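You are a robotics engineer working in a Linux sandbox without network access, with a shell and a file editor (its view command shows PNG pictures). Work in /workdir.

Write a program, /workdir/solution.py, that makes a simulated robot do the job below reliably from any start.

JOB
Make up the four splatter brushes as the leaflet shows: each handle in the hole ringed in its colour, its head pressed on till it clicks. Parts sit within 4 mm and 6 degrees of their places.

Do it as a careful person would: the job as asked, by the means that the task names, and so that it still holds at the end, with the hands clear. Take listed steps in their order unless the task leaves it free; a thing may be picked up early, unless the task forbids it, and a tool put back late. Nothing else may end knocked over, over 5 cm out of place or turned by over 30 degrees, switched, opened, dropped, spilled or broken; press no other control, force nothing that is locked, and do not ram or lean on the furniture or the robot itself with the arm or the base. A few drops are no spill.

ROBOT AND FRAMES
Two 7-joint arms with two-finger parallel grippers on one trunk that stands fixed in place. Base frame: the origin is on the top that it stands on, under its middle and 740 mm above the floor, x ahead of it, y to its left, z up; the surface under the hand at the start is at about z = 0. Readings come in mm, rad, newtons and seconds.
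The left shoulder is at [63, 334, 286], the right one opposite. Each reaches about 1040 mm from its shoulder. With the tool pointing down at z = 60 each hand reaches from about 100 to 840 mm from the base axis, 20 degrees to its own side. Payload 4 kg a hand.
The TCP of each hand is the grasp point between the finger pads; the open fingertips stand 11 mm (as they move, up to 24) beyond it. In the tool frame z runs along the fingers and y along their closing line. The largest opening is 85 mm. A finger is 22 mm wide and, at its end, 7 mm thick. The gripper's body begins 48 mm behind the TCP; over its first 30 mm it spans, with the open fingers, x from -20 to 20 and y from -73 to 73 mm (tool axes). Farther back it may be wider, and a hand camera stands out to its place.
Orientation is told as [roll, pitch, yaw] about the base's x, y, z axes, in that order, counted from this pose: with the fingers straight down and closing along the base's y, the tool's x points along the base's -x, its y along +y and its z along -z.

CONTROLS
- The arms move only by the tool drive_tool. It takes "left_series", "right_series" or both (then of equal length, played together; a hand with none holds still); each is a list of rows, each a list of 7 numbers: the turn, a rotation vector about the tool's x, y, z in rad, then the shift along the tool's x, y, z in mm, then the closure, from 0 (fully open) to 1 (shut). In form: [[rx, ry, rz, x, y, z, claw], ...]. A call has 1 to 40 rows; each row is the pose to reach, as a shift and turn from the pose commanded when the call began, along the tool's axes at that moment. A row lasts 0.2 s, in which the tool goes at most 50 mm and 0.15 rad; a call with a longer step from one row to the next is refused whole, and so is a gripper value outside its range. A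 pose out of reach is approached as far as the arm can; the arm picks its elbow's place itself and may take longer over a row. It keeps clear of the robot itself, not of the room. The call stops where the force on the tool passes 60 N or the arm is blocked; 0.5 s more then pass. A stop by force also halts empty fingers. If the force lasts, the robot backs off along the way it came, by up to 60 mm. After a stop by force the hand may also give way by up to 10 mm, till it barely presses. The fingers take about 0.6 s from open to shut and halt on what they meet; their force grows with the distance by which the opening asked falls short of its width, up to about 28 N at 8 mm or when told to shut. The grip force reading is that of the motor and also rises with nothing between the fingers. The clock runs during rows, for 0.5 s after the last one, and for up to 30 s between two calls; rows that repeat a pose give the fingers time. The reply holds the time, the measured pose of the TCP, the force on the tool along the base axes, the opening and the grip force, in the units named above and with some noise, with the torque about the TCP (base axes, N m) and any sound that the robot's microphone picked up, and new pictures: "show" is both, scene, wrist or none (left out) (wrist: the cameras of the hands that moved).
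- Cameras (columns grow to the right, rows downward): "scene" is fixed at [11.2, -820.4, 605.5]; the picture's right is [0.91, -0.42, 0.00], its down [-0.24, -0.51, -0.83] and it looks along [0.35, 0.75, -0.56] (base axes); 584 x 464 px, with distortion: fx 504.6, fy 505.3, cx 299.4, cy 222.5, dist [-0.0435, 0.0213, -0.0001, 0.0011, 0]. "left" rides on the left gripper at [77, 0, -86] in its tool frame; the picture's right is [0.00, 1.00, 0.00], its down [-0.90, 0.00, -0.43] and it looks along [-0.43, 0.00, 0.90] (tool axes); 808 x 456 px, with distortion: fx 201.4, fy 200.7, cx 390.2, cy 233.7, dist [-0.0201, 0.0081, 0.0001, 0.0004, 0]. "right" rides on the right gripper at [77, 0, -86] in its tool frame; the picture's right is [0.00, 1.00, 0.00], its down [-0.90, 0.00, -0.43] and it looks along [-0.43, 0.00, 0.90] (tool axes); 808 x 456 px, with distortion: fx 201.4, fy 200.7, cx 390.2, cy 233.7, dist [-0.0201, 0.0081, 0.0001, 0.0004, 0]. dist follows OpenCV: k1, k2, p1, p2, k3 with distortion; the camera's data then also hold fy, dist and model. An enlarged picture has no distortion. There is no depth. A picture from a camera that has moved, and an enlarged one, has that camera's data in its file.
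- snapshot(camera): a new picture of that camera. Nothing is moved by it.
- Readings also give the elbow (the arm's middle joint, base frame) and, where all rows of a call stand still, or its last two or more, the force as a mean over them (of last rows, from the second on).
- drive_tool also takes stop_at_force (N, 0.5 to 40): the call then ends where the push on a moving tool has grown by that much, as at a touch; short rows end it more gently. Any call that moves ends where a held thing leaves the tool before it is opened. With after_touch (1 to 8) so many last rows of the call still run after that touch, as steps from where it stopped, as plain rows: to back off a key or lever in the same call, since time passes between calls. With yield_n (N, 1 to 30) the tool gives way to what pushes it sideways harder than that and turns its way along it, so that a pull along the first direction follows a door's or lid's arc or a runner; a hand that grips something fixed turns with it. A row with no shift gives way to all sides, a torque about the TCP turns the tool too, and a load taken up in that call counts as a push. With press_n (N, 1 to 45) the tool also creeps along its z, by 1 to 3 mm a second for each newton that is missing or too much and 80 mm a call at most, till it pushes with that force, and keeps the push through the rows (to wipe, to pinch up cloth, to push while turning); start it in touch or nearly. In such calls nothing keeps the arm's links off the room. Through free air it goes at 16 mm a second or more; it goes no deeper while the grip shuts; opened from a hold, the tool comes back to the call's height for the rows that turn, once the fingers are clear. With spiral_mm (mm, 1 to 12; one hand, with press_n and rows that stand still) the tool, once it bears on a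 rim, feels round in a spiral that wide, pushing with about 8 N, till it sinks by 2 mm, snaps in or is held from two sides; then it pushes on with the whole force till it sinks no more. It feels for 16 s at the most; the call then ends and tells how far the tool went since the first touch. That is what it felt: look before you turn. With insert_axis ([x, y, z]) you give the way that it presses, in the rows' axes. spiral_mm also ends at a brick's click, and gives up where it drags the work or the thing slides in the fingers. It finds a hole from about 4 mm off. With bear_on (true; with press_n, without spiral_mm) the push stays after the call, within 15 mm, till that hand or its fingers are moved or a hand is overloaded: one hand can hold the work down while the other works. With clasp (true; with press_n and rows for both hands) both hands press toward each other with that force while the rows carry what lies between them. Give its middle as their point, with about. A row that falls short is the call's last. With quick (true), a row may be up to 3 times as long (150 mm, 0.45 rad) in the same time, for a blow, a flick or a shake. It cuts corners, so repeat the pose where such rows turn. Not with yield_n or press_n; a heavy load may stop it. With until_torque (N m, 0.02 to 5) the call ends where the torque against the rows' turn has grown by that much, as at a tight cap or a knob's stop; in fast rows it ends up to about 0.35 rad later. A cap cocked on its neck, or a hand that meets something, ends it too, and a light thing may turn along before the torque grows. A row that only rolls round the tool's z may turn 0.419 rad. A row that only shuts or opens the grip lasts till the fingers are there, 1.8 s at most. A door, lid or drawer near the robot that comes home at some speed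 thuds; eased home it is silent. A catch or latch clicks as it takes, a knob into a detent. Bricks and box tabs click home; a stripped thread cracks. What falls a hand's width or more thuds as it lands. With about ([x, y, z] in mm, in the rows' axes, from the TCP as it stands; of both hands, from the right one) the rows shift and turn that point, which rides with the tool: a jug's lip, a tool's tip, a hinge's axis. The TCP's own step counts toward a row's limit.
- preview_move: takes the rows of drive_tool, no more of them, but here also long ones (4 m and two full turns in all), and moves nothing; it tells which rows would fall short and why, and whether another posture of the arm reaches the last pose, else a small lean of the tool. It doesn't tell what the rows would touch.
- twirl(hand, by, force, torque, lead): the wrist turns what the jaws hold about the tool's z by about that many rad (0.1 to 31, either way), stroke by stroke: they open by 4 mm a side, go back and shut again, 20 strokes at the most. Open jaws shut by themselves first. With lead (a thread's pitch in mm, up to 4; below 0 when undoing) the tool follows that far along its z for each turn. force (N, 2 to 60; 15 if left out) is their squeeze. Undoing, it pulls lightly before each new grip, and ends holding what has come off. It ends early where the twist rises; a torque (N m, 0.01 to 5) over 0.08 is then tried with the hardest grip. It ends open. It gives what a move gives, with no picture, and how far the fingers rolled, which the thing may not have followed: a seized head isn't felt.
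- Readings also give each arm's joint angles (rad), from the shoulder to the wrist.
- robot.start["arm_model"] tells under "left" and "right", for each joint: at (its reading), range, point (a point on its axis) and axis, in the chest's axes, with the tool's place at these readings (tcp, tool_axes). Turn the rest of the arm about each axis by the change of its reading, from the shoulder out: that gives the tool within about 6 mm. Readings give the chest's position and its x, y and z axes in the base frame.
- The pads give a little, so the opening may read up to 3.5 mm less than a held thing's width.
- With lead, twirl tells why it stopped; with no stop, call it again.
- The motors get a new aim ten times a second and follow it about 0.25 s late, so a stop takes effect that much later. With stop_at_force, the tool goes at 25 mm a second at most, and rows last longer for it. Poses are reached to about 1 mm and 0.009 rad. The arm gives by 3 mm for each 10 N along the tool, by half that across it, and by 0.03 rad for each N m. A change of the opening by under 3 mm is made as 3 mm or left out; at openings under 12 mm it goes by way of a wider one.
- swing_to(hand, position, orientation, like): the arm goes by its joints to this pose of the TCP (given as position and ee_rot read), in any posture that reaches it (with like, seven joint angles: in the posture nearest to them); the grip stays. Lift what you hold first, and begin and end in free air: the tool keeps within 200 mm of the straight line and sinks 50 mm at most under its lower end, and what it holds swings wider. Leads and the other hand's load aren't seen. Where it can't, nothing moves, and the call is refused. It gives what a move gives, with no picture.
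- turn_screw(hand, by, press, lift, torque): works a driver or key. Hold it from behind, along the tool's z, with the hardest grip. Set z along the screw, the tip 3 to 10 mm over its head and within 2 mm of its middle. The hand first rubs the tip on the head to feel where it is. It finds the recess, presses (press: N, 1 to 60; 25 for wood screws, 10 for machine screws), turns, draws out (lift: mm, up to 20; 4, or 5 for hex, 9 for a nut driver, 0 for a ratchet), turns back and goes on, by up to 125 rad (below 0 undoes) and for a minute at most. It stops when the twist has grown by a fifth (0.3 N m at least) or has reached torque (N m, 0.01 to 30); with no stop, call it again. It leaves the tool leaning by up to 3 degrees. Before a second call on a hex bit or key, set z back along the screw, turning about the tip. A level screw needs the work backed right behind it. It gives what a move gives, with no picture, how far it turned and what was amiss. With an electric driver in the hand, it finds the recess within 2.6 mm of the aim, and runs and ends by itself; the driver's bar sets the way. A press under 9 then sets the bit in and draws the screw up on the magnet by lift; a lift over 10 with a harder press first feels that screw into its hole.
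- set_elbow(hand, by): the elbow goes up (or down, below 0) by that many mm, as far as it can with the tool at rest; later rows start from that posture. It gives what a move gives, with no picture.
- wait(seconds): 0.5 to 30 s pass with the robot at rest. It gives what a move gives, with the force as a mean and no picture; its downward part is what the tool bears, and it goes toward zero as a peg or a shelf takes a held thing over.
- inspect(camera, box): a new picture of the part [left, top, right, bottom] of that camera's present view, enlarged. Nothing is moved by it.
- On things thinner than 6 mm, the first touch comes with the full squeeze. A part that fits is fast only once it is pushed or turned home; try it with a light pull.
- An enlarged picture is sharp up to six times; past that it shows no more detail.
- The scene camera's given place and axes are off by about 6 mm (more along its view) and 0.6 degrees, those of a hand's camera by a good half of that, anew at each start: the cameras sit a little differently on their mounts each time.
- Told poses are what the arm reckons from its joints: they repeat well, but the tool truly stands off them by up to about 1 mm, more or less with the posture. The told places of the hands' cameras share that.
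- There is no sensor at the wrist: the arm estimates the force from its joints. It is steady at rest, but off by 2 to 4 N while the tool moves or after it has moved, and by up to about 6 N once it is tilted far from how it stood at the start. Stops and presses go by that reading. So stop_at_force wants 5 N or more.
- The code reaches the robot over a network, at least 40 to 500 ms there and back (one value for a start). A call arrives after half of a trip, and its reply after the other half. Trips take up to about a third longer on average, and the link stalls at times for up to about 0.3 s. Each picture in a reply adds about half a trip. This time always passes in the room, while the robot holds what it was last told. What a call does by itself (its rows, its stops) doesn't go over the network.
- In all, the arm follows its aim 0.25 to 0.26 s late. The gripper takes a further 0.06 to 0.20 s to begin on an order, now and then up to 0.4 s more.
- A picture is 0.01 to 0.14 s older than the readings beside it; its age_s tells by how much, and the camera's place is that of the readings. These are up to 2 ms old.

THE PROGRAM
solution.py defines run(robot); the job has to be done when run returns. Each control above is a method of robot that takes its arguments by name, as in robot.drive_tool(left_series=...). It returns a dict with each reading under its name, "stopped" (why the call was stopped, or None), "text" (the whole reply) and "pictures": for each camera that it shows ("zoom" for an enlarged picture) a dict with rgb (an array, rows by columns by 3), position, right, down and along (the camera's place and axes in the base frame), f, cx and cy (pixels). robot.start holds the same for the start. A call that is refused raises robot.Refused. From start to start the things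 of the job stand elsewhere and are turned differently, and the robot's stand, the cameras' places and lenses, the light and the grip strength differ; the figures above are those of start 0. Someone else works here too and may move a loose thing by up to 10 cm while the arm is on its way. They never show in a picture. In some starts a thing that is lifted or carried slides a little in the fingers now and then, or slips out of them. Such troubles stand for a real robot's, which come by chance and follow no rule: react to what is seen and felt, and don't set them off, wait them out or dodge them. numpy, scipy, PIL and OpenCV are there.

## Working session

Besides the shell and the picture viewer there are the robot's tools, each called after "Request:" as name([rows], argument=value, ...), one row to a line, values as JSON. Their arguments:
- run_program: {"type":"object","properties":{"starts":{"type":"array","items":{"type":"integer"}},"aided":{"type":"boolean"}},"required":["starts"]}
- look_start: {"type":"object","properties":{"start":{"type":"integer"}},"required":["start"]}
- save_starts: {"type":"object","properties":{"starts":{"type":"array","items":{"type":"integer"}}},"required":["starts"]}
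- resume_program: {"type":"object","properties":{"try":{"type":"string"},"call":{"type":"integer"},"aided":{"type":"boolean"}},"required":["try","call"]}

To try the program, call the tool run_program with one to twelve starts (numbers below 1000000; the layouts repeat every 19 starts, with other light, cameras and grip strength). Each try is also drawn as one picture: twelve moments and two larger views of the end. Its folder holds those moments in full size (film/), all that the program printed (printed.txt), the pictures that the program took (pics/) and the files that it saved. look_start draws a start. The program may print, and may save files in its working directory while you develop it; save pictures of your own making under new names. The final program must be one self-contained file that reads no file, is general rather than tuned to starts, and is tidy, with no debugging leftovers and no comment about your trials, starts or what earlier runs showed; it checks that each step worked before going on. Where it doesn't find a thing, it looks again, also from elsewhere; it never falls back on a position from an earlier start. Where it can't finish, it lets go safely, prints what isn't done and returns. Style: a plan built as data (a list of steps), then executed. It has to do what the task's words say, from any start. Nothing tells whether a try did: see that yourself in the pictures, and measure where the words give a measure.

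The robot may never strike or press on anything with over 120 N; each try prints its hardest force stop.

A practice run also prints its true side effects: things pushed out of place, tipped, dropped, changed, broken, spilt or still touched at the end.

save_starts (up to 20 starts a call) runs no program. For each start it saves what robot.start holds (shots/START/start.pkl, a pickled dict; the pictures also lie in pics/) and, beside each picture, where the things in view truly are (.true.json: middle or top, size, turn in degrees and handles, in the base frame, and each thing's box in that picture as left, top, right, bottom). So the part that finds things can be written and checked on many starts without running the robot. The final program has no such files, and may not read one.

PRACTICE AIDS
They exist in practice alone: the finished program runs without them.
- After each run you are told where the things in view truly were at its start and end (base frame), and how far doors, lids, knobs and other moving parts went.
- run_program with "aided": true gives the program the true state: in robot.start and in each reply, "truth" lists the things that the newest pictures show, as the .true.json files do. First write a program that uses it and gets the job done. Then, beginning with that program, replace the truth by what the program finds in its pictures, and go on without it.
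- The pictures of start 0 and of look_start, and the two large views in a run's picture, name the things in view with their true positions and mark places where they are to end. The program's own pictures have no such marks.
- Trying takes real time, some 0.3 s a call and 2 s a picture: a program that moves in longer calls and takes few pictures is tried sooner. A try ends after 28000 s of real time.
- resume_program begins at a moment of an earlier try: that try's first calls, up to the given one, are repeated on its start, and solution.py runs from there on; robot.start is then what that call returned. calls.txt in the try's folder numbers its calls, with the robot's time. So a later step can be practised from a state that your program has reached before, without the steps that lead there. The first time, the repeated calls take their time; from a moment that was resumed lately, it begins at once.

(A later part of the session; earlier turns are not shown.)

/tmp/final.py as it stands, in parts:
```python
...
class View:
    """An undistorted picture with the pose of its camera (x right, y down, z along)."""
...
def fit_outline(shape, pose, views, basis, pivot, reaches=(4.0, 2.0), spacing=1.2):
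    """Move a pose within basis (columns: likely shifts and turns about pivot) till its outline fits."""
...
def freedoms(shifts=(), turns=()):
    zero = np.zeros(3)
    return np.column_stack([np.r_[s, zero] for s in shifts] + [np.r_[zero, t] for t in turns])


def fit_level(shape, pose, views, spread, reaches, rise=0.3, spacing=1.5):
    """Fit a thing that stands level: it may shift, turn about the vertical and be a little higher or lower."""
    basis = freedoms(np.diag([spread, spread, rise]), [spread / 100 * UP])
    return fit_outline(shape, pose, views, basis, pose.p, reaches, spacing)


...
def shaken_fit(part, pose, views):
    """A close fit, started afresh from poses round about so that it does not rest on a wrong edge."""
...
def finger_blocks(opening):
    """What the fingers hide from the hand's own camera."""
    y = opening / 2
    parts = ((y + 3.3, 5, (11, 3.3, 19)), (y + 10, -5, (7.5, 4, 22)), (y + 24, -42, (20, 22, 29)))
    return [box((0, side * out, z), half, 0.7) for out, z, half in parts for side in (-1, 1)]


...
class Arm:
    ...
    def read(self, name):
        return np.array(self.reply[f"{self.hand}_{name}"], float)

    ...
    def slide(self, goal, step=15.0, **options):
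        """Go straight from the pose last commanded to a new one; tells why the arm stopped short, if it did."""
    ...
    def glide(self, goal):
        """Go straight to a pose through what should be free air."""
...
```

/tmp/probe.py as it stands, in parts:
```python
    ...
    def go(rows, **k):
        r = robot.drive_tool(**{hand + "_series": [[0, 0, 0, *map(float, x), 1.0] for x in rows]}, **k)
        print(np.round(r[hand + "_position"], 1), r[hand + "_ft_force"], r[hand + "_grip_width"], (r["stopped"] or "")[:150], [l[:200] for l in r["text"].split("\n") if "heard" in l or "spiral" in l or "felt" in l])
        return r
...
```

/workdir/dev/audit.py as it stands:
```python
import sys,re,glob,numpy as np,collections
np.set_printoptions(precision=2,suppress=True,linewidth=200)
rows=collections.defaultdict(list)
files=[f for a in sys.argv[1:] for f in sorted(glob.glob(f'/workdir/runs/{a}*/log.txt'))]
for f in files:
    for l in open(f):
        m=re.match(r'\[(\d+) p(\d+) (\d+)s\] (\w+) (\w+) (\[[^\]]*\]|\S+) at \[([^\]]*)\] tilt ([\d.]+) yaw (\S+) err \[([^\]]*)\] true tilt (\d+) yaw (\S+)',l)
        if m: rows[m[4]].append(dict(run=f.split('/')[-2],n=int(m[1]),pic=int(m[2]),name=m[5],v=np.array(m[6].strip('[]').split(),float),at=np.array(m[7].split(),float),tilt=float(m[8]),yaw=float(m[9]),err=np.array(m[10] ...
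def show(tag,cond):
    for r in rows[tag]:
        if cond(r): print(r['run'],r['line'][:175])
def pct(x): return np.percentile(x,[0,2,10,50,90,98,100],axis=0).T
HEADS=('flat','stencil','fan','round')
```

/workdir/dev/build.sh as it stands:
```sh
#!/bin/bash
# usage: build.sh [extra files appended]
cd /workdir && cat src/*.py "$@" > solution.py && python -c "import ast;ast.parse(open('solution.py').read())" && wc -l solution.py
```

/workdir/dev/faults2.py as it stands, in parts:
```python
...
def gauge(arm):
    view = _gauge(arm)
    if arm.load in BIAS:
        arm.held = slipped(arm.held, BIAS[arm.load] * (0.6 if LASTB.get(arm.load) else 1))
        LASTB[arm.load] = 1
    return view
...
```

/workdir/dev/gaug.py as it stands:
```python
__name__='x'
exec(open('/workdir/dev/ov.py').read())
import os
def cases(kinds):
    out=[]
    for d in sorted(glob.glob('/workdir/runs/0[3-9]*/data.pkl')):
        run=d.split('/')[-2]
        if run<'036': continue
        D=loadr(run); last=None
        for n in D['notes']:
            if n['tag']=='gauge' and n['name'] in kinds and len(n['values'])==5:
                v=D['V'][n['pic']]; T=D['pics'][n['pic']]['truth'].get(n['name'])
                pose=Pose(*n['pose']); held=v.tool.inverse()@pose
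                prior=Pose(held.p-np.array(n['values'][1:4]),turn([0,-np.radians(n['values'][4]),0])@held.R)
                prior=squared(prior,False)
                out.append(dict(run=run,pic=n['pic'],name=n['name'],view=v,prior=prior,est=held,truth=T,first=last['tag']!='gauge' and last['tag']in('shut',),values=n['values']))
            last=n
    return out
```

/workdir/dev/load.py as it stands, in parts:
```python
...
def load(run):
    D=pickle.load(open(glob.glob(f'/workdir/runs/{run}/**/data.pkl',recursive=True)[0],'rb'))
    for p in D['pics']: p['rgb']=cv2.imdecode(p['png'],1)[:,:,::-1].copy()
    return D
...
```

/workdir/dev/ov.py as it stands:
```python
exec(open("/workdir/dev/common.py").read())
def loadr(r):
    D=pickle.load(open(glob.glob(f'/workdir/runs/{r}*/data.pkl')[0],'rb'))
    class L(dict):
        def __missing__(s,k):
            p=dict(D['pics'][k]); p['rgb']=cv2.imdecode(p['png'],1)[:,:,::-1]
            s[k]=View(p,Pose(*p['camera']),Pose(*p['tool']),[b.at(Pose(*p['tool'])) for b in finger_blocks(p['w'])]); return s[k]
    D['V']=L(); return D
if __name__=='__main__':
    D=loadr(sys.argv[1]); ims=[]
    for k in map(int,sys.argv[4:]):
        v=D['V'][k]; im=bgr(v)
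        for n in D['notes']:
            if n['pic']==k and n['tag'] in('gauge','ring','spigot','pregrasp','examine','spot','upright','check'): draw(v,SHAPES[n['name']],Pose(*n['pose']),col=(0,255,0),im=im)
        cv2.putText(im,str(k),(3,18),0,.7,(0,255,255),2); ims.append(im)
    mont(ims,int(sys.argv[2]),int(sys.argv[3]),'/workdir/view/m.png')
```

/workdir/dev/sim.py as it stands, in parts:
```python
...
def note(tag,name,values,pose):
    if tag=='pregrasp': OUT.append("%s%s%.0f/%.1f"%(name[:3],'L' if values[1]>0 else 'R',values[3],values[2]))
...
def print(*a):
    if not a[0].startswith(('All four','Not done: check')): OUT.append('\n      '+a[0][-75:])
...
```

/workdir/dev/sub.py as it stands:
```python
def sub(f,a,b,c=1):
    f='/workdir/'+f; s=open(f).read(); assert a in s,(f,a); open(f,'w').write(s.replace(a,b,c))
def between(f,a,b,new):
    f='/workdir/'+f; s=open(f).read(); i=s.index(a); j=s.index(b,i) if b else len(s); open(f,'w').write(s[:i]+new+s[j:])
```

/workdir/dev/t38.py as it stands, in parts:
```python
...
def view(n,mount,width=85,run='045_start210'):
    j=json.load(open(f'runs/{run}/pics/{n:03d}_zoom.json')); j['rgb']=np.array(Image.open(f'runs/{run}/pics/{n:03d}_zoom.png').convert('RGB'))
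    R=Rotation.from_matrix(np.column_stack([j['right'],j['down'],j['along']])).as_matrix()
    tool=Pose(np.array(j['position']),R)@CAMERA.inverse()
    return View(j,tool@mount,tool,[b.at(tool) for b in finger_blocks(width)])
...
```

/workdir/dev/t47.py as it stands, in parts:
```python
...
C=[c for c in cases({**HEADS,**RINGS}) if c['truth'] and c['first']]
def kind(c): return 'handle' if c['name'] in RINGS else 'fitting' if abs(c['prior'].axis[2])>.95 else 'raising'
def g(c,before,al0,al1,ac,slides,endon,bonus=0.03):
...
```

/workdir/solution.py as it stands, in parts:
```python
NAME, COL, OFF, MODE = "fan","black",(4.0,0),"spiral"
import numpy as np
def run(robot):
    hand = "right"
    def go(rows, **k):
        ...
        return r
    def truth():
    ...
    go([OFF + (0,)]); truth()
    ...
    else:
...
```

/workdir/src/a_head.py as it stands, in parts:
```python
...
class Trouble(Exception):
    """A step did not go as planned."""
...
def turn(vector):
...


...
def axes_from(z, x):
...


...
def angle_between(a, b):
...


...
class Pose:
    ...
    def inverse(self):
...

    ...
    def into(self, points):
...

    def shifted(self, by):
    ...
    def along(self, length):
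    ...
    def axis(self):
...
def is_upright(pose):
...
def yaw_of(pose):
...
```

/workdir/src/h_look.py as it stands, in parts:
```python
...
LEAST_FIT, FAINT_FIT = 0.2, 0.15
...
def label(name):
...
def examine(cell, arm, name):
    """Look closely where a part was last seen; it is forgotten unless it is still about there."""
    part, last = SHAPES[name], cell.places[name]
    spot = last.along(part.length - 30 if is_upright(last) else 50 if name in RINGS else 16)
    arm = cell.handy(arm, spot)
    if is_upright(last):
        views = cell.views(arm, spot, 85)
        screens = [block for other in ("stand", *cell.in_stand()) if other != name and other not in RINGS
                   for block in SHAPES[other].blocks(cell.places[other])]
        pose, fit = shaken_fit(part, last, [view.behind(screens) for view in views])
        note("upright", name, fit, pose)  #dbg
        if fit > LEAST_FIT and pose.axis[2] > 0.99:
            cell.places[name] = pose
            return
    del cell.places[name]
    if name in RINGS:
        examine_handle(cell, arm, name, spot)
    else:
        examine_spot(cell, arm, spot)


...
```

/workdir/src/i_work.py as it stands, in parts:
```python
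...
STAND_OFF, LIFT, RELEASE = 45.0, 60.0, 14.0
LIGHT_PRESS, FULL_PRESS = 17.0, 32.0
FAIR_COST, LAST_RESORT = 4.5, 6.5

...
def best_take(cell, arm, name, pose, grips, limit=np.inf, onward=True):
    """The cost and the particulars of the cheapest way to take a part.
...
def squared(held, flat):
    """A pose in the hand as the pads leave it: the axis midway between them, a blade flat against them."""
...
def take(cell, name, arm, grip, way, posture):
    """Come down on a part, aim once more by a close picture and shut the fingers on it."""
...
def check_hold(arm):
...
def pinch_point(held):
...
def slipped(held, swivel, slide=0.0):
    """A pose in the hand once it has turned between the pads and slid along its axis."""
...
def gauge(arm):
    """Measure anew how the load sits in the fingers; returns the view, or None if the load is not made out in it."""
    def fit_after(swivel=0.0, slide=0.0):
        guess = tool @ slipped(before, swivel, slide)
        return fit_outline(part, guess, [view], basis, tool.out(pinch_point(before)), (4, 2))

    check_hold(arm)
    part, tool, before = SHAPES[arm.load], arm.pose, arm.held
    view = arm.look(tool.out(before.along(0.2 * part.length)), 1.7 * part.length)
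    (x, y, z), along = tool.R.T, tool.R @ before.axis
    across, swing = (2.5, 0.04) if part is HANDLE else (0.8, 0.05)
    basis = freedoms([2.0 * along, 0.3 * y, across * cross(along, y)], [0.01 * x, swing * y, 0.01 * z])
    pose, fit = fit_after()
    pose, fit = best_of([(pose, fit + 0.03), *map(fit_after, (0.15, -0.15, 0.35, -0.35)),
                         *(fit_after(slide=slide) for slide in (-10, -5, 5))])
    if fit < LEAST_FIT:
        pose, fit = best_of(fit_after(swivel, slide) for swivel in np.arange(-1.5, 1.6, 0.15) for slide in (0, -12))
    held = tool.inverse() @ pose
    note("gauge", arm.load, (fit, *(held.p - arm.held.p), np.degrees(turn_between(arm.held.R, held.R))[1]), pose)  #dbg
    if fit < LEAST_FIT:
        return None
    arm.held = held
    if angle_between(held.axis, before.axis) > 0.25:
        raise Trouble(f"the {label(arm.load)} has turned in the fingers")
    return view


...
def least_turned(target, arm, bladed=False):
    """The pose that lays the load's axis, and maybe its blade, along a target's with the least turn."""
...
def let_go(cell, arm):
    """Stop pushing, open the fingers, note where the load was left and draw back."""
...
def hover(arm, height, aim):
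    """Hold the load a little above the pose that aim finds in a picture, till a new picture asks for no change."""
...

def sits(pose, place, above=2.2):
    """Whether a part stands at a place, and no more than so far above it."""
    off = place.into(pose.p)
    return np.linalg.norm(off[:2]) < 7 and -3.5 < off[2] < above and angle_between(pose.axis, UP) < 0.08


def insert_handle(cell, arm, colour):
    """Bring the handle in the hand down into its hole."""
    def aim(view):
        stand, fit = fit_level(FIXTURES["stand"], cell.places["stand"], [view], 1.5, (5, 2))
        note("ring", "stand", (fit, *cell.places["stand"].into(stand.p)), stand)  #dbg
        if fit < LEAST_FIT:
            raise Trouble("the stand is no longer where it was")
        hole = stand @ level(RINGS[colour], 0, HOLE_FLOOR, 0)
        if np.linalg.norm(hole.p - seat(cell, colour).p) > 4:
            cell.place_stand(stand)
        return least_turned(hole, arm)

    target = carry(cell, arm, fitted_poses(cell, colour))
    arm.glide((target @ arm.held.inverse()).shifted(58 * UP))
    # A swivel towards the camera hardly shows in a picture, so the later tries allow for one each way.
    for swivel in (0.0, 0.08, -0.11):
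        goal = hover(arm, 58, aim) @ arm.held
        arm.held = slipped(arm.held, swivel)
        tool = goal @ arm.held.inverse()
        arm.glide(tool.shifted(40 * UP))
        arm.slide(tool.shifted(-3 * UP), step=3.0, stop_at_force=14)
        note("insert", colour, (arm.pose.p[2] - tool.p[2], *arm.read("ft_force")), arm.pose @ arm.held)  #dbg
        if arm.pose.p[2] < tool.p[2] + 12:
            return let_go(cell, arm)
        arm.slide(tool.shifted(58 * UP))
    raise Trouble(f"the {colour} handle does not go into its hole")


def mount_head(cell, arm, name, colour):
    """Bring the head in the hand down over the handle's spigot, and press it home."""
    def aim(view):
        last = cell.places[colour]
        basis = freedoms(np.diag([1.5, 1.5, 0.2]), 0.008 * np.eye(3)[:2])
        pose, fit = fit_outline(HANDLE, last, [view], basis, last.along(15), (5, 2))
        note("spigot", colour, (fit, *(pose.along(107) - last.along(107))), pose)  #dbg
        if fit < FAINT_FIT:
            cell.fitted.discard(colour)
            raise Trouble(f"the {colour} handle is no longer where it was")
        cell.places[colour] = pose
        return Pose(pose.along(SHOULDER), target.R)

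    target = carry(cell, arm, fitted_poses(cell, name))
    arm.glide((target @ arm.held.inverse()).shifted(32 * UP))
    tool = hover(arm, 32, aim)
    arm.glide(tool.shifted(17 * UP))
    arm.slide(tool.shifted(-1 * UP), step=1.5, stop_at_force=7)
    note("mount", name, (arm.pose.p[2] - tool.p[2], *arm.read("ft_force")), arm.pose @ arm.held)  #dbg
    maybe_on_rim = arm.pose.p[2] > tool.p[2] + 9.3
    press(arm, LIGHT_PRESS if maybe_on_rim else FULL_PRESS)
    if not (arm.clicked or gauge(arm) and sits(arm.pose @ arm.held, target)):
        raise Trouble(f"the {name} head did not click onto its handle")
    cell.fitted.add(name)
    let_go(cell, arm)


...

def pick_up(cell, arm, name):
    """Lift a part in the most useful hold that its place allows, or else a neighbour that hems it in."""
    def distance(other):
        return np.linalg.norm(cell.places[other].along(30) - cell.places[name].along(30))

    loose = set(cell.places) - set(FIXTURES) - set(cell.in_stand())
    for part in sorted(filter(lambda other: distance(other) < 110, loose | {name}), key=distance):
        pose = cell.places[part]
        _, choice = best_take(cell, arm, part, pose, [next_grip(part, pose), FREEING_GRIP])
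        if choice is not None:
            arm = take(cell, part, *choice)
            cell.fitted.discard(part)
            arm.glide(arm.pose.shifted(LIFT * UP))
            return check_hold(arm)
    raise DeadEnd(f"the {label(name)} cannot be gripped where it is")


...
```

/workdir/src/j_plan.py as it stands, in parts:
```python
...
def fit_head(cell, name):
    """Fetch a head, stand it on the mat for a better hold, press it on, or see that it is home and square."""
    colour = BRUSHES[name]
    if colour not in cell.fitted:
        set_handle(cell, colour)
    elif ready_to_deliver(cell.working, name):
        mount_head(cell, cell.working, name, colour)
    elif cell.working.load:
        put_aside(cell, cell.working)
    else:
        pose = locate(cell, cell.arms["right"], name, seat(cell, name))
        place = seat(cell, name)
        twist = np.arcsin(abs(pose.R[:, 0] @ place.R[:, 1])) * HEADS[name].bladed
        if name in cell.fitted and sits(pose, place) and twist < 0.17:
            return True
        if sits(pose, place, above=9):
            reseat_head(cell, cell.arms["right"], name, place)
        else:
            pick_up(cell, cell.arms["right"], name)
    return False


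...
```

```bash
cd /workdir && cat > dev/gcases.py <<'E'
__name__='x'
exec(open('/workdir/dev/ov.py').read())
out=[]
for d in sorted(glob.glob('/workdir/runs/0[3-9]*/data.pkl')):
    run=d.split('/')[-2]
    if run<'036': continue
    D=pickle.load(open(d,'rb')); last=None
    for n in D['notes']:
        if n['tag']=='gauge' and len(n['values'])==5 and last['tag']=='shut':
            p=D['pics'][n['pic']]; T=p['truth'].get(n['name'])
            held=Pose(*p['tool']).inverse()@Pose(*n['pose'])
            prior=squared(Pose(held.p-np.array(n['values'][1:4]),turn([0,-np.radians(n['values'][4]),0])@held.R),False)
            if T: out.append(dict(run=run,pic=n['pic'],name=n['name'],p={k:v for k,v in p.items() if k!='truth'},prior=(prior.p,prior.R),truth=T))
        last=n
pickle.dump(out,open('/workdir/dev/gcases.pkl','wb')); print(len(out))
E
python dev/gcases.py; python - <<'E'
s=open('/workdir/dev/t46.py').read()
g=s[s.index('def kind'):s.index('def job')].replace("c['prior'].axis","Pose(*c['prior']).axis")
open('/workdir/dev/t47.py','w').write('''__name__='x'
exec(open('/workdir/dev/ov.py').read())
C=pickle.load(open('/workdir/dev/gcases.pkl','rb'))
def view_of(p):
    p=dict(p); p['rgb']=cv2.imdecode(p['png'],1)[:,:,::-1]
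    return View(p,Pose(*p['camera']),Pose(*p['tool']),[b.at(Pose(*p['tool'])) for b in finger_blocks(p['w'])])
'''+g+'''
def job(k,fake,V):
    S=[c for c in C if kind(c)==k][::3 if fake else 1]; RR=[]
    for c in S:
        c=dict(c,view=view_of(c['p'])); RR.append([g(c,slipped(Pose(*c['prior']),0,fake),*o) for o in V])
    for o,R in zip(V,np.array(RR).transpose(1,0,2)):
        n=np.linalg.norm(R[:,1:4],axis=1)
        bad=[(S[i]['run'][-7:],S[i]['pic'],S[i]['name'][:2],R[i,1:].round(0).astype(int).tolist()) for i in np.argsort(-n)[:4]]
        print('%s fake %d %s: err3d med %.1f p90 %.1f max %.1f | x sd %.2f z sd %.2f | tilt sd %.1f max %.1f | %s'%(k,fake,o,np.median(n),np.percentile(n,90),n.max(),R[:,1].std(),R[:,3].std(),R[:,4].std(),np.abs(R[:,4]).max(),bad),flush=True)
V=[(2,2,0.8,(-10,-5,5),0),(4,4,0.6,(-24,-16,-8,6),1),(4,4,0.8,(-24,-16,-8,6),1),(2,5,0.8,(-24,-16,-8,6),1)]
if sys.argv[1]=='a': job('raising',0,V); job('fitting',12,V[1:3])
else: job('fitting',0,V[1:3]); job('handle',0,[V[0],V[1],V[3]]); job('handle',10,[V[0],V[1],V[3]])
''')
E
export OMP_NUM_THREADS=1 OPENBLAS_NUM_THREADS=1
timeout 500 python dev/t47.py a > /tmp/ra.txt 2>&1 & timeout 500 python dev/t47.py b > /tmp/rb.txt 2>&1; wait; cat /tmp/ra.txt /tmp/rb.txt
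```

```text
380
raising fake 0 (2, 2, 0.8, (-10, -5, 5), 0): err3d med 1.2 p90 2.8 max 18.5 | x sd 1.59 z sd 1.49 | tilt sd 2.4 max 19.0 | [('tart303', 97, 'fa', [-15, 1, -11, 4]), ('start62', 76, 'st', [-4, 1, 5, -1]), ('start62', 133, 'ro', [-2, 0, -4, 19]), ('tart303', 137, 'ro', [-1, 1, -4, 19])]
raising fake 0 (4, 4, 0.6, (-24, -16, -8, 6), 1): err3d med 1.2 p90 2.4 max 11.9 | x sd 1.07 z sd 1.36 | tilt sd 0.9 max 6.2 | [('tart303', 97, 'fa', [6, 1, -11, 6]), ('start70', 66, 'fl', [2, 0, -4, 1]), ('tart306', 223, 'fa', [2, 1, -3, -1]), ('start74', 104, 'ro', [2, 2, 0, -1])]
raising fake 0 (4, 4, 0.8, (-24, -16, -8, 6), 1): err3d med 1.2 p90 2.4 max 11.8 | x sd 1.08 z sd 1.34 | tilt sd 0.9 max 6.1 | [('tart303', 97, 'fa', [5, 1, -10, 6]), ('start70', 66, 'fl', [2, 0, -4, 1]), ('tart306', 223, 'fa', [2, 1, -3, -1]), ('start74', 104, 'ro', [2, 2, 0, -1])]
raising fake 0 (2, 5, 0.8, (-24, -16, -8, 6), 1): err3d med 1.2 p90 2.1 max 19.7 | x sd 1.64 z sd 1.25 | tilt sd 0.8 max 4.7 | [('tart303', 97, 'fa', [-17, 1, -11, 5]), ('tart306', 223, 'fa', [2, 1, -3, -1]), ('start74', 104, 'ro', [2, 2, 1, -1]), ('start74', 91, 'fa', [2, 3, 0, -1])]
fitting fake 12 (4, 4, 0.6, (-24, -16, -8, 6), 1): err3d med 1.2 p90 1.7 max 3.5 | x sd 0.63 z sd 0.96 | tilt sd 0.6 max 1.5 | [('tart307', 89, 'st', [-2, 0, 3, 1]), ('tart308', 71, 'fl', [2, 0, -2, 0]), ('tart301', 71, 'fl', [0, 1, -2, 1]), ('tart308', 115, 'ro', [1, 1, -1, 0])]
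fitting fake 12 (4, 4, 0.8, (-24, -16, -8, 6), 1): err3d med 1.3 p90 1.9 max 3.2 | x sd 0.65 z sd 1.02 | tilt sd 0.5 max 1.5 | [('tart307', 89, 'st', [-1, 0, 3, 1]), ('tart308', 71, 'fl', [2, 0, -2, 0]), ('tart301', 71, 'fl', [0, 1, -2, 1]), ('tart308', 115, 'ro', [1, 1, -2, 0])]
fitting fake 0 (4, 4, 0.6, (-24, -16, -8, 6), 1): err3d med 0.9 p90 1.7 max 3.7 | x sd 0.59 z sd 0.84 | tilt sd 0.6 max 1.6 | [('tart307', 89, 'st', [-2, 0, 3, 1]), ('start74', 96, 'fa', [0, 2, 2, -1]), ('tart114', 115, 'ro', [0, -2, -1, 0]), ('tart303', 124, 'fa', [2, 1, -1, -1])]
fitting fake 0 (4, 4, 0.8, (-24, -16, -8, 6), 1): err3d med 0.9 p90 1.8 max 3.6 | x sd 0.60 z sd 0.84 | tilt sd 0.5 max 1.6 | [('tart307', 89, 'st', [-2, 0, 3, 1]), ('start74', 96, 'fa', [0, 2, 2, -1]), ('tart114', 115, 'ro', [0, -2, -1, 0]), ('tart303', 124, 'fa', [2, 1, -2, -1])]
handle fake 0 (2, 2, 0.8, (-10, -5, 5), 0): err3d med 1.3 p90 2.1 max 3.7 | x sd 0.47 z sd 0.65 | tilt sd 0.7 max 1.9 | [('start58', 42, 'ye', [-1, 1, 3, -1]), ('start71', 26, 'bl', [-2, 0, 2, 0]), ('tart304', 36, 'bl', [-2, 0, 2, 0]), ('tart210', 54, 'ye', [-1, 0, 2, 0])]
handle fake 0 (4, 4, 0.6, (-24, -16, -8, 6), 1): err3d med 1.3 p90 2.1 max 3.7 | x sd 0.47 z sd 0.65 | tilt sd 0.7 max 1.9 | [('start58', 42, 'ye', [-1, 1, 3, -1]), ('start71', 26, 'bl', [-2, 0, 2, 0]), ('tart304', 36, 'bl', [-2, 0, 2, 0]), ('tart210', 54, 'ye', [-1, 0, 2, 0])]
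handle fake 0 (2, 5, 0.8, (-24, -16, -8, 6), 1): err3d med 1.3 p90 2.1 max 3.7 | x sd 0.47 z sd 0.65 | tilt sd 0.7 max 1.9 | [('start58', 42, 'ye', [-1, 1, 3, -1]), ('start71', 26, 'bl', [-2, 0, 2, 0]), ('tart304', 36, 'bl', [-2, 0, 2, 0]), ('tart210', 54, 'ye', [-1, 0, 2, 0])]
handle fake 10 (2, 2, 0.8, (-10, -5, 5), 0): err3d med 1.4 p90 2.3 max 3.7 | x sd 0.55 z sd 0.71 | tilt sd 0.7 max 2.6 | [('start58', 42, 'ye', [-1, 1, 3, -1]), ('start71', 26, 'bl', [-2, 0, 2, 0]), ('tart305', 33, 'bl', [-2, 0, 2, -3]), ('tart210', 54, 'ye', [-1, 0, 2, 0])]
handle fake 10 (4, 4, 0.6, (-24, -16, -8, 6), 1): err3d med 1.5 p90 2.1 max 3.7 | x sd 0.54 z sd 0.70 | tilt sd 0.7 max 1.9 | [('start58', 42, 'ye', [-1, 1, 3, -1]), ('start71', 26, 'bl', [-2, 0, 2, 0]), ('tart210', 54, 'ye', [-2, 0, 2, 0]), ('tart304', 20, 're', [-2, -1, 2, -1])]
handle fake 10 (2, 5, 0.8, (-24, -16, -8, 6), 1): err3d med 1.4 p90 2.1 max 3.7 | x sd 0.54 z sd 0.70 | tilt sd 0.7 max 1.9 | [('start58', 42, 'ye', [-1, 1, 3, -1]), ('start71', 26, 'bl', [-2, 0, 2, 0]), ('tart210', 54, 'ye', [-1, 0, 2, 0]), ('tart304', 20, 're', [-2, -1, 2, 0])]
```

```bash
cd /workdir && sed -n '/^def fit_part/,/^def tint_along/p' src/d_survey.py; cat > dev/t48.py <<'E'
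__name__='x'
exec(open('/workdir/dev/ov.py').read())
R=[]
for d in sorted(glob.glob('/workdir/runs/0[3-9]*/data.pkl')):
    run=d.split('/')[-2]
    if run<'036': continue
    D=loadr(run)
    for n in D['notes']:
        if n['tag']=='upright' and n['name'] in HEADS:
            pose=Pose(*n['pose']); T=D['pics'][n['pic']]['truth'].get(n['name'])
            if T is None or pose.p[2]>12 or n['values']<0.2 or T['tilt']>5: continue
            part=SHAPES[n['name']]; views=[D['V'][n['pic']-k] for k in range(3)]
            p2,f2=fit_level(part,Pose(pose.along(10)-10*UP,axes_from(UP,pose.R[:,0])),views,1.0,(2,))
            e=lambda p:np.r_[p.along(part.length/2)-T['centre']]
            yaw=lambda p:((np.degrees(yaw_of(p))-T['yaw']+90)%180-90)*part.bladed
            r=np.r_[n['values'],f2,np.degrees(angle_between(pose.axis,UP)),e(pose),e(p2),yaw(pose),yaw(p2),np.linalg.norm((p2.p-pose.p)[:2])]
            R.append(r)
            if r[2]>1.5: print(run,n['name'],r.round(2))
            D['V'].clear()
R=np.array(R); print(len(R)); print(R.mean(0).round(2)); print(R.std(0).round(2)); print(np.abs(R).max(0).round(2))
E
export OMP_NUM_THREADS=1; time python dev/t48.py
```

```text
def fit_part(part, pose, views, spread, swing, reaches, spacing=1.2):
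    """Fit a head or handle that is free to shift and turn in every way."""
    turns = [swing * pose.R[:, 0], swing * pose.R[:, 1]] + [1.5 * swing * pose.axis] * part.bladed
    basis = freedoms(spread * np.eye(3), turns)
    return fit_outline(part, pose, views, basis, pose.along(0.45 * part.length), reaches, spacing)


def shaken_fit(part, pose, views):
    """A close fit, started afresh from poses round about so that it does not rest on a wrong edge."""
    best = fit_part(part, pose, views, 2.0, 0.08, (3,))
    rolls = [level(0, 0, 0, roll) for roll in np.arange(1, 8) * np.pi / 8] * part.bladed
    tips = [Pose(25 * (UP - turn(way) @ UP), turn(way)) for way in 0.09 * np.vstack([np.eye(3)[:2], -np.eye(3)[:2]])]
    for shakes in (rolls, [level(0, 0, 2.5, 0), level(0, 0, -2.5, 0)] + tips, [level(0, 0, 0, 0)]):
        best = best_of([best] + [fit_part(part, best[0] @ shake, views, 1.0, 0.07, (2,)) for shake in shakes])
    return best


def best_fit(part, guesses, views):
    """Fit a part roughly from each guess, and closely from the best of them."""
    fits = sorted((fit_part(part, guess, views, 4.0, 0.17, (7, 3), 2.5) for guess in guesses), key=lambda fit: -fit[1])
    pose, _ = best_of(fit_part(part, pose, views, 2.0, 0.08, (3,)) for pose, _ in fits[:3])
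    return shaken_fit(part, pose, views)


def tint_along(pose, views, low, high):
037_start71 fan [ 0.27  0.25  1.67  0.43  0.53 -0.44 -0.1   0.16 -0.49 -4.44 -4.54  0.16]
037_start75 fan [ 0.24  0.21  1.87  0.55 -0.6  -0.73  0.08 -0.19 -0.72 -1.2  -1.29  0.29]
052_start300 flat [  0.21   0.17   3.56   0.61   1.26   2.2    0.31   1.27   2.22 -25.67 -25.66   1.47]
052_start304 fan [ 0.24  0.21  4.38 -0.44 -0.32  0.17 -0.21 -0.08  0.21 -3.26 -3.4   1.78]
112
[ 0.28  0.26  0.45  0.03 -0.01 -0.19  0.02 -0.02 -0.2   0.07  0.07  0.13]
[0.04 0.04 0.58 0.61 0.69 0.73 0.61 0.7  0.73 4.4  4.41 0.25]
[ 0.38  0.36  4.38  2.15  2.43  2.2   2.1   2.61  2.22 25.67 25.66  1.78]
real	0m10.716s
user	0m8.699s
sys	0m1.711s
```

```bash
cd /workdir && cat > dev/t49.py <<'E'
__name__='x'
exec(open('/workdir/dev/ov.py').read())
def fit_part(part, pose, views, spread, swing, reaches, spacing=1.2):
    turns = [swing * pose.R[:, 0], swing * pose.R[:, 1]]
    if pose.axis[2] > 0.99 and pose.p[2] < 12:
        pose, turns = Pose(pose.p, axes_from(UP, pose.R[:, 0])), []
    basis = freedoms(spread * np.eye(3), turns + [1.5 * swing * pose.axis] * part.bladed)
    return fit_outline(part, pose, views, basis, pose.along(0.45 * part.length), reaches, spacing)
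R=[]
for d in sorted(glob.glob('/workdir/runs/0[3-9]*/data.pkl')):
    run=d.split('/')[-2]
    if run<'036': continue
    D=loadr(run); down=None
    for n in D['notes']:
        if n['tag']=='down': down=n
        if n['tag']=='upright' and n['name'] in HEADS and down and down['name']==n['name']:
            pose=Pose(*n['pose']); T=D['pics'][n['pic']]['truth'].get(n['name'])
            if T is None or pose.p[2]>12: continue
            part=SHAPES[n['name']]; views=[D['V'][n['pic']-k] for k in range(3)]
            p2,f2=shaken_fit(part,Pose(*down['pose']),views)
            e=lambda p:np.r_[p.along(part.length/2)-T['centre']]
            yaw=lambda p:((np.degrees(yaw_of(p))-T['yaw']+90)%180-90)*part.bladed
            r=np.r_[n['values'],f2,np.degrees(angle_between(pose.axis,UP)),np.degrees(angle_between(p2.axis,UP)),e(pose),e(p2),yaw(pose),yaw(p2)]
            if T['tilt']<5 and r[0]>0.2: R.append(r)
            if r[2]>1.5 or r[1]<0.22 or T['tilt']>4 or abs(r[-1])>9: print(run,n['name'],T['tilt'],r.round(2))
            D['V'].clear()
R=np.array(R); print(len(R)); print(R.mean(0).round(2)); print(R.std(0).round(2)); print(np.abs(R).max(0).round(2))
E
export OMP_NUM_THREADS=1; time python dev/t49.py
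```

```text
036_start58 flat 0 [ 0.22  0.22  0.78  0.    0.64  0.56 -0.77  0.68  0.33 -0.85 -4.11  5.68]
036_start58 fan 0 [  0.26   0.04   0.92  88.45   0.65  -0.34  -1.32 -47.01  85.12 -20.44  -0.47 -12.39]
036_start58 fan 0 [   0.24    0.      0.27   89.8     0.82    0.33   -1.24   71.99 -330.87  -19.57    4.    -70.08]
036_start62 round 0 [ 0.08  0.11  6.91  0.   -6.34  4.46  4.03 -3.29 -0.46  5.78 -0.   -0.  ]
036_start63 stencil 0 [ 0.2   0.2   0.22  0.   -0.29  0.01  1.23 -0.34 -0.    1.17 -0.   -0.  ]
036_start63 fan 0 [ 0.21  0.21  0.15  0.   -0.58  2.01  1.18 -0.35  0.84  1.41  2.35 -4.56]
036_start63 round 0 [ 0.21  0.21  0.23  0.    1.26  0.39  1.75 -0.01  0.82  0.99  0.    0.  ]
036_start9 fan 0 [  0.25   0.24   0.47   0.    -0.43  -0.16  -0.47  -0.3   -0.28  -0.39   3.98 -14.03]
037_start71 fan 0 [ 0.27  0.26  1.67  0.    0.43  0.53 -0.44 -0.06  0.19 -0.43 -4.44 -5.46]
037_start75 fan 0 [ 0.24  0.22  1.87  0.    0.55 -0.6  -0.73  0.13 -0.17 -0.75 -1.2   3.61]
044_start117 fan 0 [0.22 0.21 0.41 0.   0.45 0.75 0.76 0.34 0.79 0.73 5.79 7.26]
044_start118 stencil 0 [ 0.2   0.19  0.36  0.   -1.15 -0.04  0.41 -1.14 -0.02  0.03  0.    0.  ]
052_start300 flat 0 [  0.21   0.23   3.56   0.     0.61   1.26   2.2    0.32   1.3    2.39 -25.67  -1.36]
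052_start300 fan 0 [  0.27   0.29   0.35   0.    -0.33   1.07   0.78  -0.4    1.14   0.79  24.08 -10.59]
052_start303 round 0 [ 0.09  0.07  8.5   0.   -1.71  8.44  5.13 -2.41  8.72  4.21  0.    0.  ]
052_start304 fan 0 [ 0.24  0.23  4.38  0.   -0.44 -0.32  0.17 -0.36 -0.23  1.01 -3.26 -5.45]
052_start306 flat 0 [   0.29    0.      0.29    0.      0.69    0.44   -0.61   63.23 -255.56   -0.23    2.41   14.19]
112
[ 0.28  0.27  0.45  1.59  0.03 -0.01 -0.19  0.78 -4.5  -0.47  0.07 -0.64]
[ 0.04  0.06  0.58 11.8   0.61  0.69  0.73 10.07 40.07  2.75  4.4   7.67]
[  0.38   0.38   4.38  89.8    2.15   2.43   2.2   71.99 330.87  20.44  25.67  70.08]
real	1m1.594s
user	1m0.516s
sys	0m0.968s
```

```bash
cd /workdir && cat > /tmp/b.py <<'E'
exec(open('/workdir/dev/audit.py').read())
show('upright',lambda r:r['v'][0]<0.215 or np.linalg.norm(r['err'])>3.5)
print(len(rows['upright']))
E
python /tmp/b.py 03 04 05 | cut -c1-170
```

```text
036_start62 [556 p141 1514s] upright round 0.08 at [393.7 -45.5  34. ] tilt 6.9 yaw -135.2 err [-6.3  4.5  4. ] true tilt 0 yaw 84.0
036_start63 [293 p78 936s] upright stencil 0.2 at [429.7 -99.   27.2] tilt 0.2 yaw 0.1 err [-0.3  0.   1.2] true tilt 0 yaw 82.0
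036_start63 [359 p94 1133s] upright fan 0.21 at [429.4 -97.   29.2] tilt 0.1 yaw 22.4 err [-0.6  2.   1.2] true tilt 0 yaw -160.0
036_start63 [417 p107 1318s] upright round 0.21 at [ 448.3 -475.6   31.7] tilt 0.2 yaw -179.7 err [1.3 0.4 1.7] true tilt 0 yaw 131.0
036_start65 [378 p116 1089s] upright stencil 0.08 at [303.7 -46.7 141.4] tilt 5.9 yaw 179.0 err [-140.3  284.3  132.4] true tilt 89 yaw -176.0
036_start65 [583 p192 1752s] upright stencil 0.13 at [301.2 -47.1 140. ] tilt 0.3 yaw 179.0 err [-142.8  283.9  131. ] true tilt 89 yaw -176.0
036_start65 [784 p266 2385s] upright stencil 0.08 at [303.  -45.2 145.7] tilt 5.2 yaw 179.1 err [-141.   285.8  136.7] true tilt 89 yaw -176.0
036_start65 [983 p343 3025s] upright stencil 0.09 at [305.4 -43.6 141.9] tilt 3.9 yaw 179.2 err [-138.6  287.4  132.9] true tilt 89 yaw -176.0
036_start65 [1179 p419 3654s] upright stencil 0.08 at [304.1 -44.8 141.3] tilt 7.6 yaw 179.1 err [-139.9  286.2  132.3] true tilt 89 yaw -176.0
036_start65 [1378 p496 4280s] upright stencil 0.08 at [301.9 -47.9 144.9] tilt 1.0 yaw 179.0 err [-142.1  283.1  135.9] true tilt 89 yaw -176.0
044_start118 [379 p103 1165s] upright stencil 0.2 at [ 481.8 -476.    26.4] tilt 0.4 yaw 0.1 err [-1.2 -0.   0.4] true tilt 0 yaw -23.0
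052_start300 [284 p74 885s] upright flat 0.21 at [432.6  -5.7  30.2] tilt 3.6 yaw -70.7 err [0.6 1.3 2.2] true tilt 0 yaw 135.0
052_start300 [544 p126 1592s] upright round 0.21 at [216.7  -7.1 142.9] tilt 1.0 yaw -146.0 err [-0.3  1.9 -2.1] true tilt 0 yaw -56.0
052_start303 [572 p145 1550s] upright round 0.09 at [501.3 425.4  35.1] tilt 8.5 yaw 179.8 err [-1.7  8.4  5.1] true tilt 0 yaw -74.0
052_start306 [899 p250 2760s] upright stencil 0.21 at [325.4  27.9 140.4] tilt 1.1 yaw 161.9 err [ 0.4 -0.1 -0.6] true tilt 0 yaw -109.0
561
```

```bash
cd /workdir && cp -r src old/src_v2 && cat dev/sub.py && python - <<'E'
exec(open('/workdir/dev/sub.py').read())
sub('d_survey.py' if False else 'src/d_survey.py','''    """Fit a head or handle that is free to shift and turn in every way."""
    turns = [swing * pose.R[:, 0], swing * pose.R[:, 1]] + [1.5 * swing * pose.axis] * part.bladed
    basis = freedoms(spread * np.eye(3), turns)
''','''    """Fit a head or handle that may shift and turn in every way, but keeps level if it stands on the mat or a board."""
    tilts = [swing * pose.R[:, 0], swing * pose.R[:, 1]]
    if pose.axis[2] > 0.99 and pose.p[2] < 12:
        pose, tilts = Pose(pose.p, axes_from(UP, pose.R[:, 0])), []
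    basis = freedoms(spread * np.eye(3), tilts + [1.5 * swing * pose.axis] * part.bladed)
''')
E
```

```text
def sub(f,a,b,c=1):
    f='/workdir/'+f; s=open(f).read(); assert a in s,(f,a); open(f,'w').write(s.replace(a,b,c))
def between(f,a,b,new):
    f='/workdir/'+f; s=open(f).read(); i=s.index(a); j=s.index(b,i) if b else len(s); open(f,'w').write(s[:i]+new+s[j:])
```

```bash
cd /workdir && python - <<'E'
exec(open('/workdir/dev/sub.py').read())
f='src/i_work.py'
sub(f,"LIGHT_PRESS, FULL_PRESS = 17.0, 32.0\n","FULL_PRESS, SIDE_PRESS = 30.0, 6.0\n")
sub(f,'''        guess = tool @ slipped(before, swivel, slide)
        return fit_outline(part, guess, [view], basis, tool.out(pinch_point(before)), (4, 2))
''','''        guess = tool @ slipped(before, swivel, slide)
        pose, fit = fit_outline(part, guess, [view], basis, tool.out(pinch_point(before)), (4, 2))
        # Seen end on, a part has so few edges that it fits too easily.
        sidelong = np.sin(angle_between(pose.axis, pose.along(20) - view.camera.p))
        return pose, fit * min(0.6 + 1.4 * sidelong, 1)
''')
sub(f,"else (0.8, 0.05)","else (0.6, 0.05)")
sub(f,"freedoms([2.0 * along, 0.3 * y,","freedoms([4.0 * along, 0.3 * y,")
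sub(f,"for slide in (-10, -5, 5))","for slide in (-24, -16, -8, 6))")
sub(f,"def sits(pose, place, above=2.2):","def sits(pose, place):")
sub(f,'''    """Whether a part stands at a place, and no more than so far above it."""
    off = place.into(pose.p)
    return np.linalg.norm(off[:2]) < 7 and -3.5 < off[2] < above and angle_between(pose.axis, UP) < 0.08
''','''    """Whether a part stands at a place."""
    off = place.into(pose.p)
    return np.linalg.norm(off[:2]) < 7 and abs(off[2]) < 3.2 and angle_between(pose.axis, UP) < 0.08
''')
sub(f,"    arm.glide((target @ arm.held.inverse()).shifted(58 * UP))\n","    arm.glide((target @ arm.held.inverse()).shifted(68 * UP))\n")
between(f,"    arm.glide((target @ arm.held.inverse()).shifted(32 * UP))\n","def pick_up",'''    arm.glide((target @ arm.held.inverse()).shifted(48 * UP))
    tool = hover(arm, 32, aim)
    arm.slide(tool.shifted(-1 * UP), step=1.5, stop_at_force=7)
    note("mount", name, (arm.pose.p[2] - tool.p[2], *arm.read("ft_force")), arm.pose @ arm.held)  #dbg
    press_home(cell, arm, tool)


def press_home(cell, arm, tool):
    """Push the head in the hand down a little at a time till it clicks, with the tool near this pose, and let go.

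    A head that bears on its handle without a click is let go of too, as lifting it would draw the handle out.
    """
    rest = arm.read("ft_force")
    for _ in range(24):
        push = arm.read("ft_force") - rest
        overdone = np.linalg.norm(push[:2]) > SIDE_PRESS or arm.pose.p[2] < tool.p[2] - 8
        if arm.clicked or push[2] > FULL_PRESS or overdone:
            break
        arm.slide(arm.aim.shifted(-2.4 * UP), step=0.8)
        check_hold(arm)
    note("press", arm.load, (arm.clicked, _, arm.width, *push), arm.pose @ arm.held)  #dbg
    if not arm.clicked:
        gauge(arm)
        if push[2] < 5:
            raise Trouble(f"the {label(arm.load)} missed its handle")
    if arm.clicked or push[2] > FULL_PRESS:
        cell.fitted.add(arm.load)
    let_go(cell, arm)


def reseat_head(cell, arm, name, place):
    """Set a head that is on its spigot straight and press it home, without lifting it."""
    home = name in cell.fitted and sits(cell.places[name], place)
    _, choice = best_take(cell, arm, name, cell.places[name], [FITTING_GRIPS[name]], onward=False)
    if choice is None:
        raise Trouble(f"the {name} head cannot be gripped on its handle")
    arm = take(cell, name, *choice)
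    arm.clicked |= home
    tool = least_turned(place, arm, HEADS[name].bladed) @ arm.held.inverse()
    arm.slide(tool.shifted(((arm.pose @ arm.held).p - place.p) * UP), step=2.0, stop_at_force=12)
    press_home(cell, arm, tool)


''')
f='src/j_plan.py'
sub(f,"        if sits(pose, place, above=9):\n","        if is_upright(pose) and np.linalg.norm(pose.p - place.p) < 18:\n")
sub('src/h_look.py',"        if fit > LEAST_FIT and pose.axis[2] > 0.99:\n","        if fit > FAINT_FIT and pose.axis[2] > 0.98:\n")
E
bash dev/final.sh /tmp/tidy.py; cat dev/faults2.py; echo; cat dev/faults.py
```

```text
undefined set()
1801 lines; over 120: 0 max 120

_gauge = gauge
BIAS = {"red": 0.1, "blue": -0.1, "black": 0.13, "yellow": -0.13}
LASTB = {}
def gauge(arm):
    view = _gauge(arm)
    if arm.load in BIAS:
        arm.held = slipped(arm.held, BIAS[arm.load] * (0.6 if LASTB.get(arm.load) else 1))
        LASTB[arm.load] = 1
    return view
PLAN[:] = PLAN[:7]


FAULT = {"n": 0}
_carry = carry
def carry(cell, arm, targets, **options):
    key = ("drop", arm.load)
    if arm.load in ("red", "black") and key not in FAULT:
        FAULT[key] = 1
        if arm.load == "red":
            arm.glide(arm.pose.shifted(np.array([0, -110.0, 0])))
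        else:
            arm.glide(arm.pose.shifted(np.array([-10, -15.0, -30])))
        arm.grip(30); arm.grip(0)
        print("Trouble FAULT dropped", arm.load)
    return _carry(cell, arm, targets, **options)
_locate = locate
def locate(cell, arm, name, seat):
    pose = _locate(cell, arm, name, seat)
    if name in ("blue", "stencil") and ("stand", name) not in FAULT and (name == "blue" or is_upright(pose)):
        FAULT["stand", name] = 1
        cell.place_stand(cell.places["stand"] @ level(-15, 55, 0, 0.25))
        print("Trouble FAULT stand belief moved")
    return pose
PLAN[:] = PLAN[:9]
```

```bash
cd /workdir && cat > dev/faults3.py <<'E'

FAULT = {}
_hover = hover
OFFS = {"flat": (4.5, 0), "stencil": (0, 4.5), "fan": (-4.5, 0)}
def hover(arm, height, aim):
    tool = _hover(arm, height, aim)
    if arm.load in OFFS and arm.load not in FAULT:
        FAULT[arm.load] = 1
        print("Trouble FAULT aim off", arm.load)
        tool = tool.shifted(tool.R @ np.r_[OFFS[arm.load], 0])
        arm.glide(tool.shifted(32 * UP))
    return tool
_press_home = press_home
def press_home(cell, arm, tool):
    global FULL_PRESS
    if arm.load == "round" and "round" not in FAULT:
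        FAULT["round"] = 1; FULL_PRESS = 2.0
        print("Trouble FAULT weak press")
        try:
            _press_home(cell, arm, tool)
        finally:
            FULL_PRESS = 30.0; cell.fitted.discard("round")
    else:
        _press_home(cell, arm, tool)
E
bash dev/build.sh dev/trace.py dev/faults3.py
```

```text
1907 solution.py
```

Request:
run_program(starts=[310,311], aided=true)

```text
start 310: the program ran to its end; ended at 2258 s after 867 calls; force stops 0; side effects: none; picture: runs/055_start310/film.png
truly, at the start (base frame, mm): brush stand middle [323.0, -8.0, 26.0], turned 78.0 degrees; red brush handle middle [434.0, 277.0, 25.0], turned 174.0 degrees; blue brush handle middle [330.0, 288.0, 25.0], turned 174.0 degrees; black brush handle middle [485.0, 271.0, 25.0], turned 174.0 degrees; yellow brush handle middle [382.0, 282.0, 25.0], turned 174.0 degrees; flat brush head middle [323.0, -302.0, 15.0], turned 154.0 degrees; stencil brush head middle [398.0, -242.0, 17.0], turned 161.0 degrees; fan brush head middle [385.0, -296.0, 15.0], turned 99.0 degrees; round brush head middle [419.0, -366.0, 7.0], turned 92.0 degrees; brush leaflet middle [615.0, -90.0, 133.0], turned -80.0 degrees; brush head board middle [385.0, -255.0, 9.0], turned -90.0 degrees; handle board middle [407.0, 279.0, 13.0], turned -97.0 degrees
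truly, at the end (base frame, mm): brush stand middle [323.0, -8.0, 26.0], turned 78.0 degrees; red brush handle middle [304.0, -96.0, 74.0], turned -136.0 degrees; blue brush handle middle [317.0, -38.0, 74.0], turned -23.0 degrees; black brush handle middle [328.0, 21.0, 74.0], turned -157.0 degrees; yellow brush handle middle [341.0, 80.0, 74.0], turned 26.0 degrees; flat brush head middle [304.0, -96.0, 143.0], turned 78.0 degrees; stencil brush head middle [317.0, -38.0, 141.0], turned 145.0 degrees; fan brush head middle [328.0, 21.0, 143.0], turned 79.0 degrees; round brush head middle [341.0, 80.0, 145.0], turned -11.0 degrees; pink silk middle [113.0, 759.0, 17.0], its own corners [[138.0, 821.0, 0.0], [152.0, 691.0, 0.0], [43.0, 659.0, 0.0], [46.0, 872.0, 2.0]], 43% lying open
[260] Trouble FAULT aim off flat
[468] Trouble FAULT aim off stencil
[663] Trouble FAULT aim off fan
[673] Trouble while trying to press the fan head onto the black handle: the fan head has turned in the fingers
[696] Trouble while trying to press the fan head onto the black handle: the fan head has turned in the fingers
[805] Trouble FAULT weak press
[807] Trouble while trying to press the round head onto the yellow handle: the round head missed its handle
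[867] All four brushes are made up.
[867] END 867 calls 231 pics 2257.7 s; cpu 199

start 311: the program ran to its end; ended at 5404 s after 1782 calls; force stops 0; side effects: none; picture: runs/055_start311/film.png
truly, at the start (base frame, mm): brush stand middle [342.0, 4.0, 26.0], turned -178.0 degrees; red brush handle middle [401.0, 252.0, 25.0], turned 175.0 degrees; blue brush handle middle [298.0, 261.0, 25.0], turned 175.0 degrees; black brush handle middle [453.0, 247.0, 25.0], turned 175.0 degrees; yellow brush handle middle [350.0, 257.0, 25.0], turned 175.0 degrees; flat brush head middle [354.0, -213.0, 9.0], turned -57.0 degrees; stencil brush head middle [466.0, -304.0, 17.0], turned -120.0 degrees; fan brush head middle [322.0, -322.0, 14.0], turned -60.0 degrees; round brush head middle [334.0, -417.0, 7.0], turned -105.0 degrees; brush head board middle [387.0, -291.0, 9.0], turned -71.0 degrees; brush leaflet middle [627.0, -79.0, 133.0], turned -88.0 degrees; handle board middle [375.0, 254.0, 13.0], turned -95.0 degrees
truly, at the end (base frame, mm): brush stand middle [342.0, 4.0, 26.0], turned -178.0 degrees; red brush handle middle [432.0, 8.0, 74.0], turned -121.0 degrees; blue brush handle middle [372.0, 5.0, 74.0], turned 13.0 degrees; black brush handle middle [312.0, 3.0, 74.0], turned 19.0 degrees; yellow brush handle middle [252.0, 0.0, 74.0], turned 40.0 degrees; flat brush head middle [432.0, 8.0, 143.0], turned 3.0 degrees; stencil brush head middle [411.0, -177.0, 26.0], turned -115.0 degrees; fan brush head middle [321.0, -321.0, 14.0], turned -60.0 degrees; round brush head middle [334.0, -417.0, 7.0], turned -105.0 degrees; pink silk middle [113.0, 709.0, 17.0], its own corners [[138.0, 771.0, 0.0], [152.0,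 641.0, 0.0], [43.0, 609.0, 0.0], [46.0, 822.0, 2.0]], 43% lying open
[292] Trouble FAULT aim off flat
[305] Trouble while trying to press the flat head onto the red handle: the flat head has turned in the fingers
[314] Trouble while trying to press the flat head onto the red handle: the right hand cannot get there
[442]    STOPPED 442 swing_to stopped (right hand): the held thing left the tool; the commanded pose is now the measured one
[442] Trouble while trying to press the stencil head onto the blue handle: the swing was stopped: stopped (right hand): the held thing left the tool; the commanded pose is now the measured one
[497]    STOPPED 497 swing_to stopped (right hand): the held thing left the tool; the commanded pose is now the measured one
[497] Trouble while trying to press the stencil head onto the blue handle: the swing was stopped: stopped (right hand): the held thing left the tool; the commanded pose is now the measured one
[561] Trouble FAULT aim off stencil
[790] Trouble while trying to press the stencil head onto the blue handle: the stencil head is nowhere to be seen
[1052] Trouble while trying to press the stencil head onto the blue handle: the stencil head is nowhere to be seen
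[1287] Trouble while trying to press the stencil head onto the blue handle: the stencil head is nowhere to be seen
[1543] Trouble while trying to press the stencil head onto the blue handle: the stencil head is nowhere to be seen
[1776] Trouble while trying to press the stencil head onto the blue handle: the stencil head is nowhere to be seen
[1782] Not done: press the stencil head onto the blue handle
[1782] Not done: press the fan head onto the black handle
[1782] Not done: press the round head onto the yellow handle
[1782] Not done: check the flat brush once more
[1782] Not done: check the stencil brush once more
[1782] Not done: check the fan brush once more
[1782] END 1782 calls 668 pics 5403.6 s; cpu 943
```

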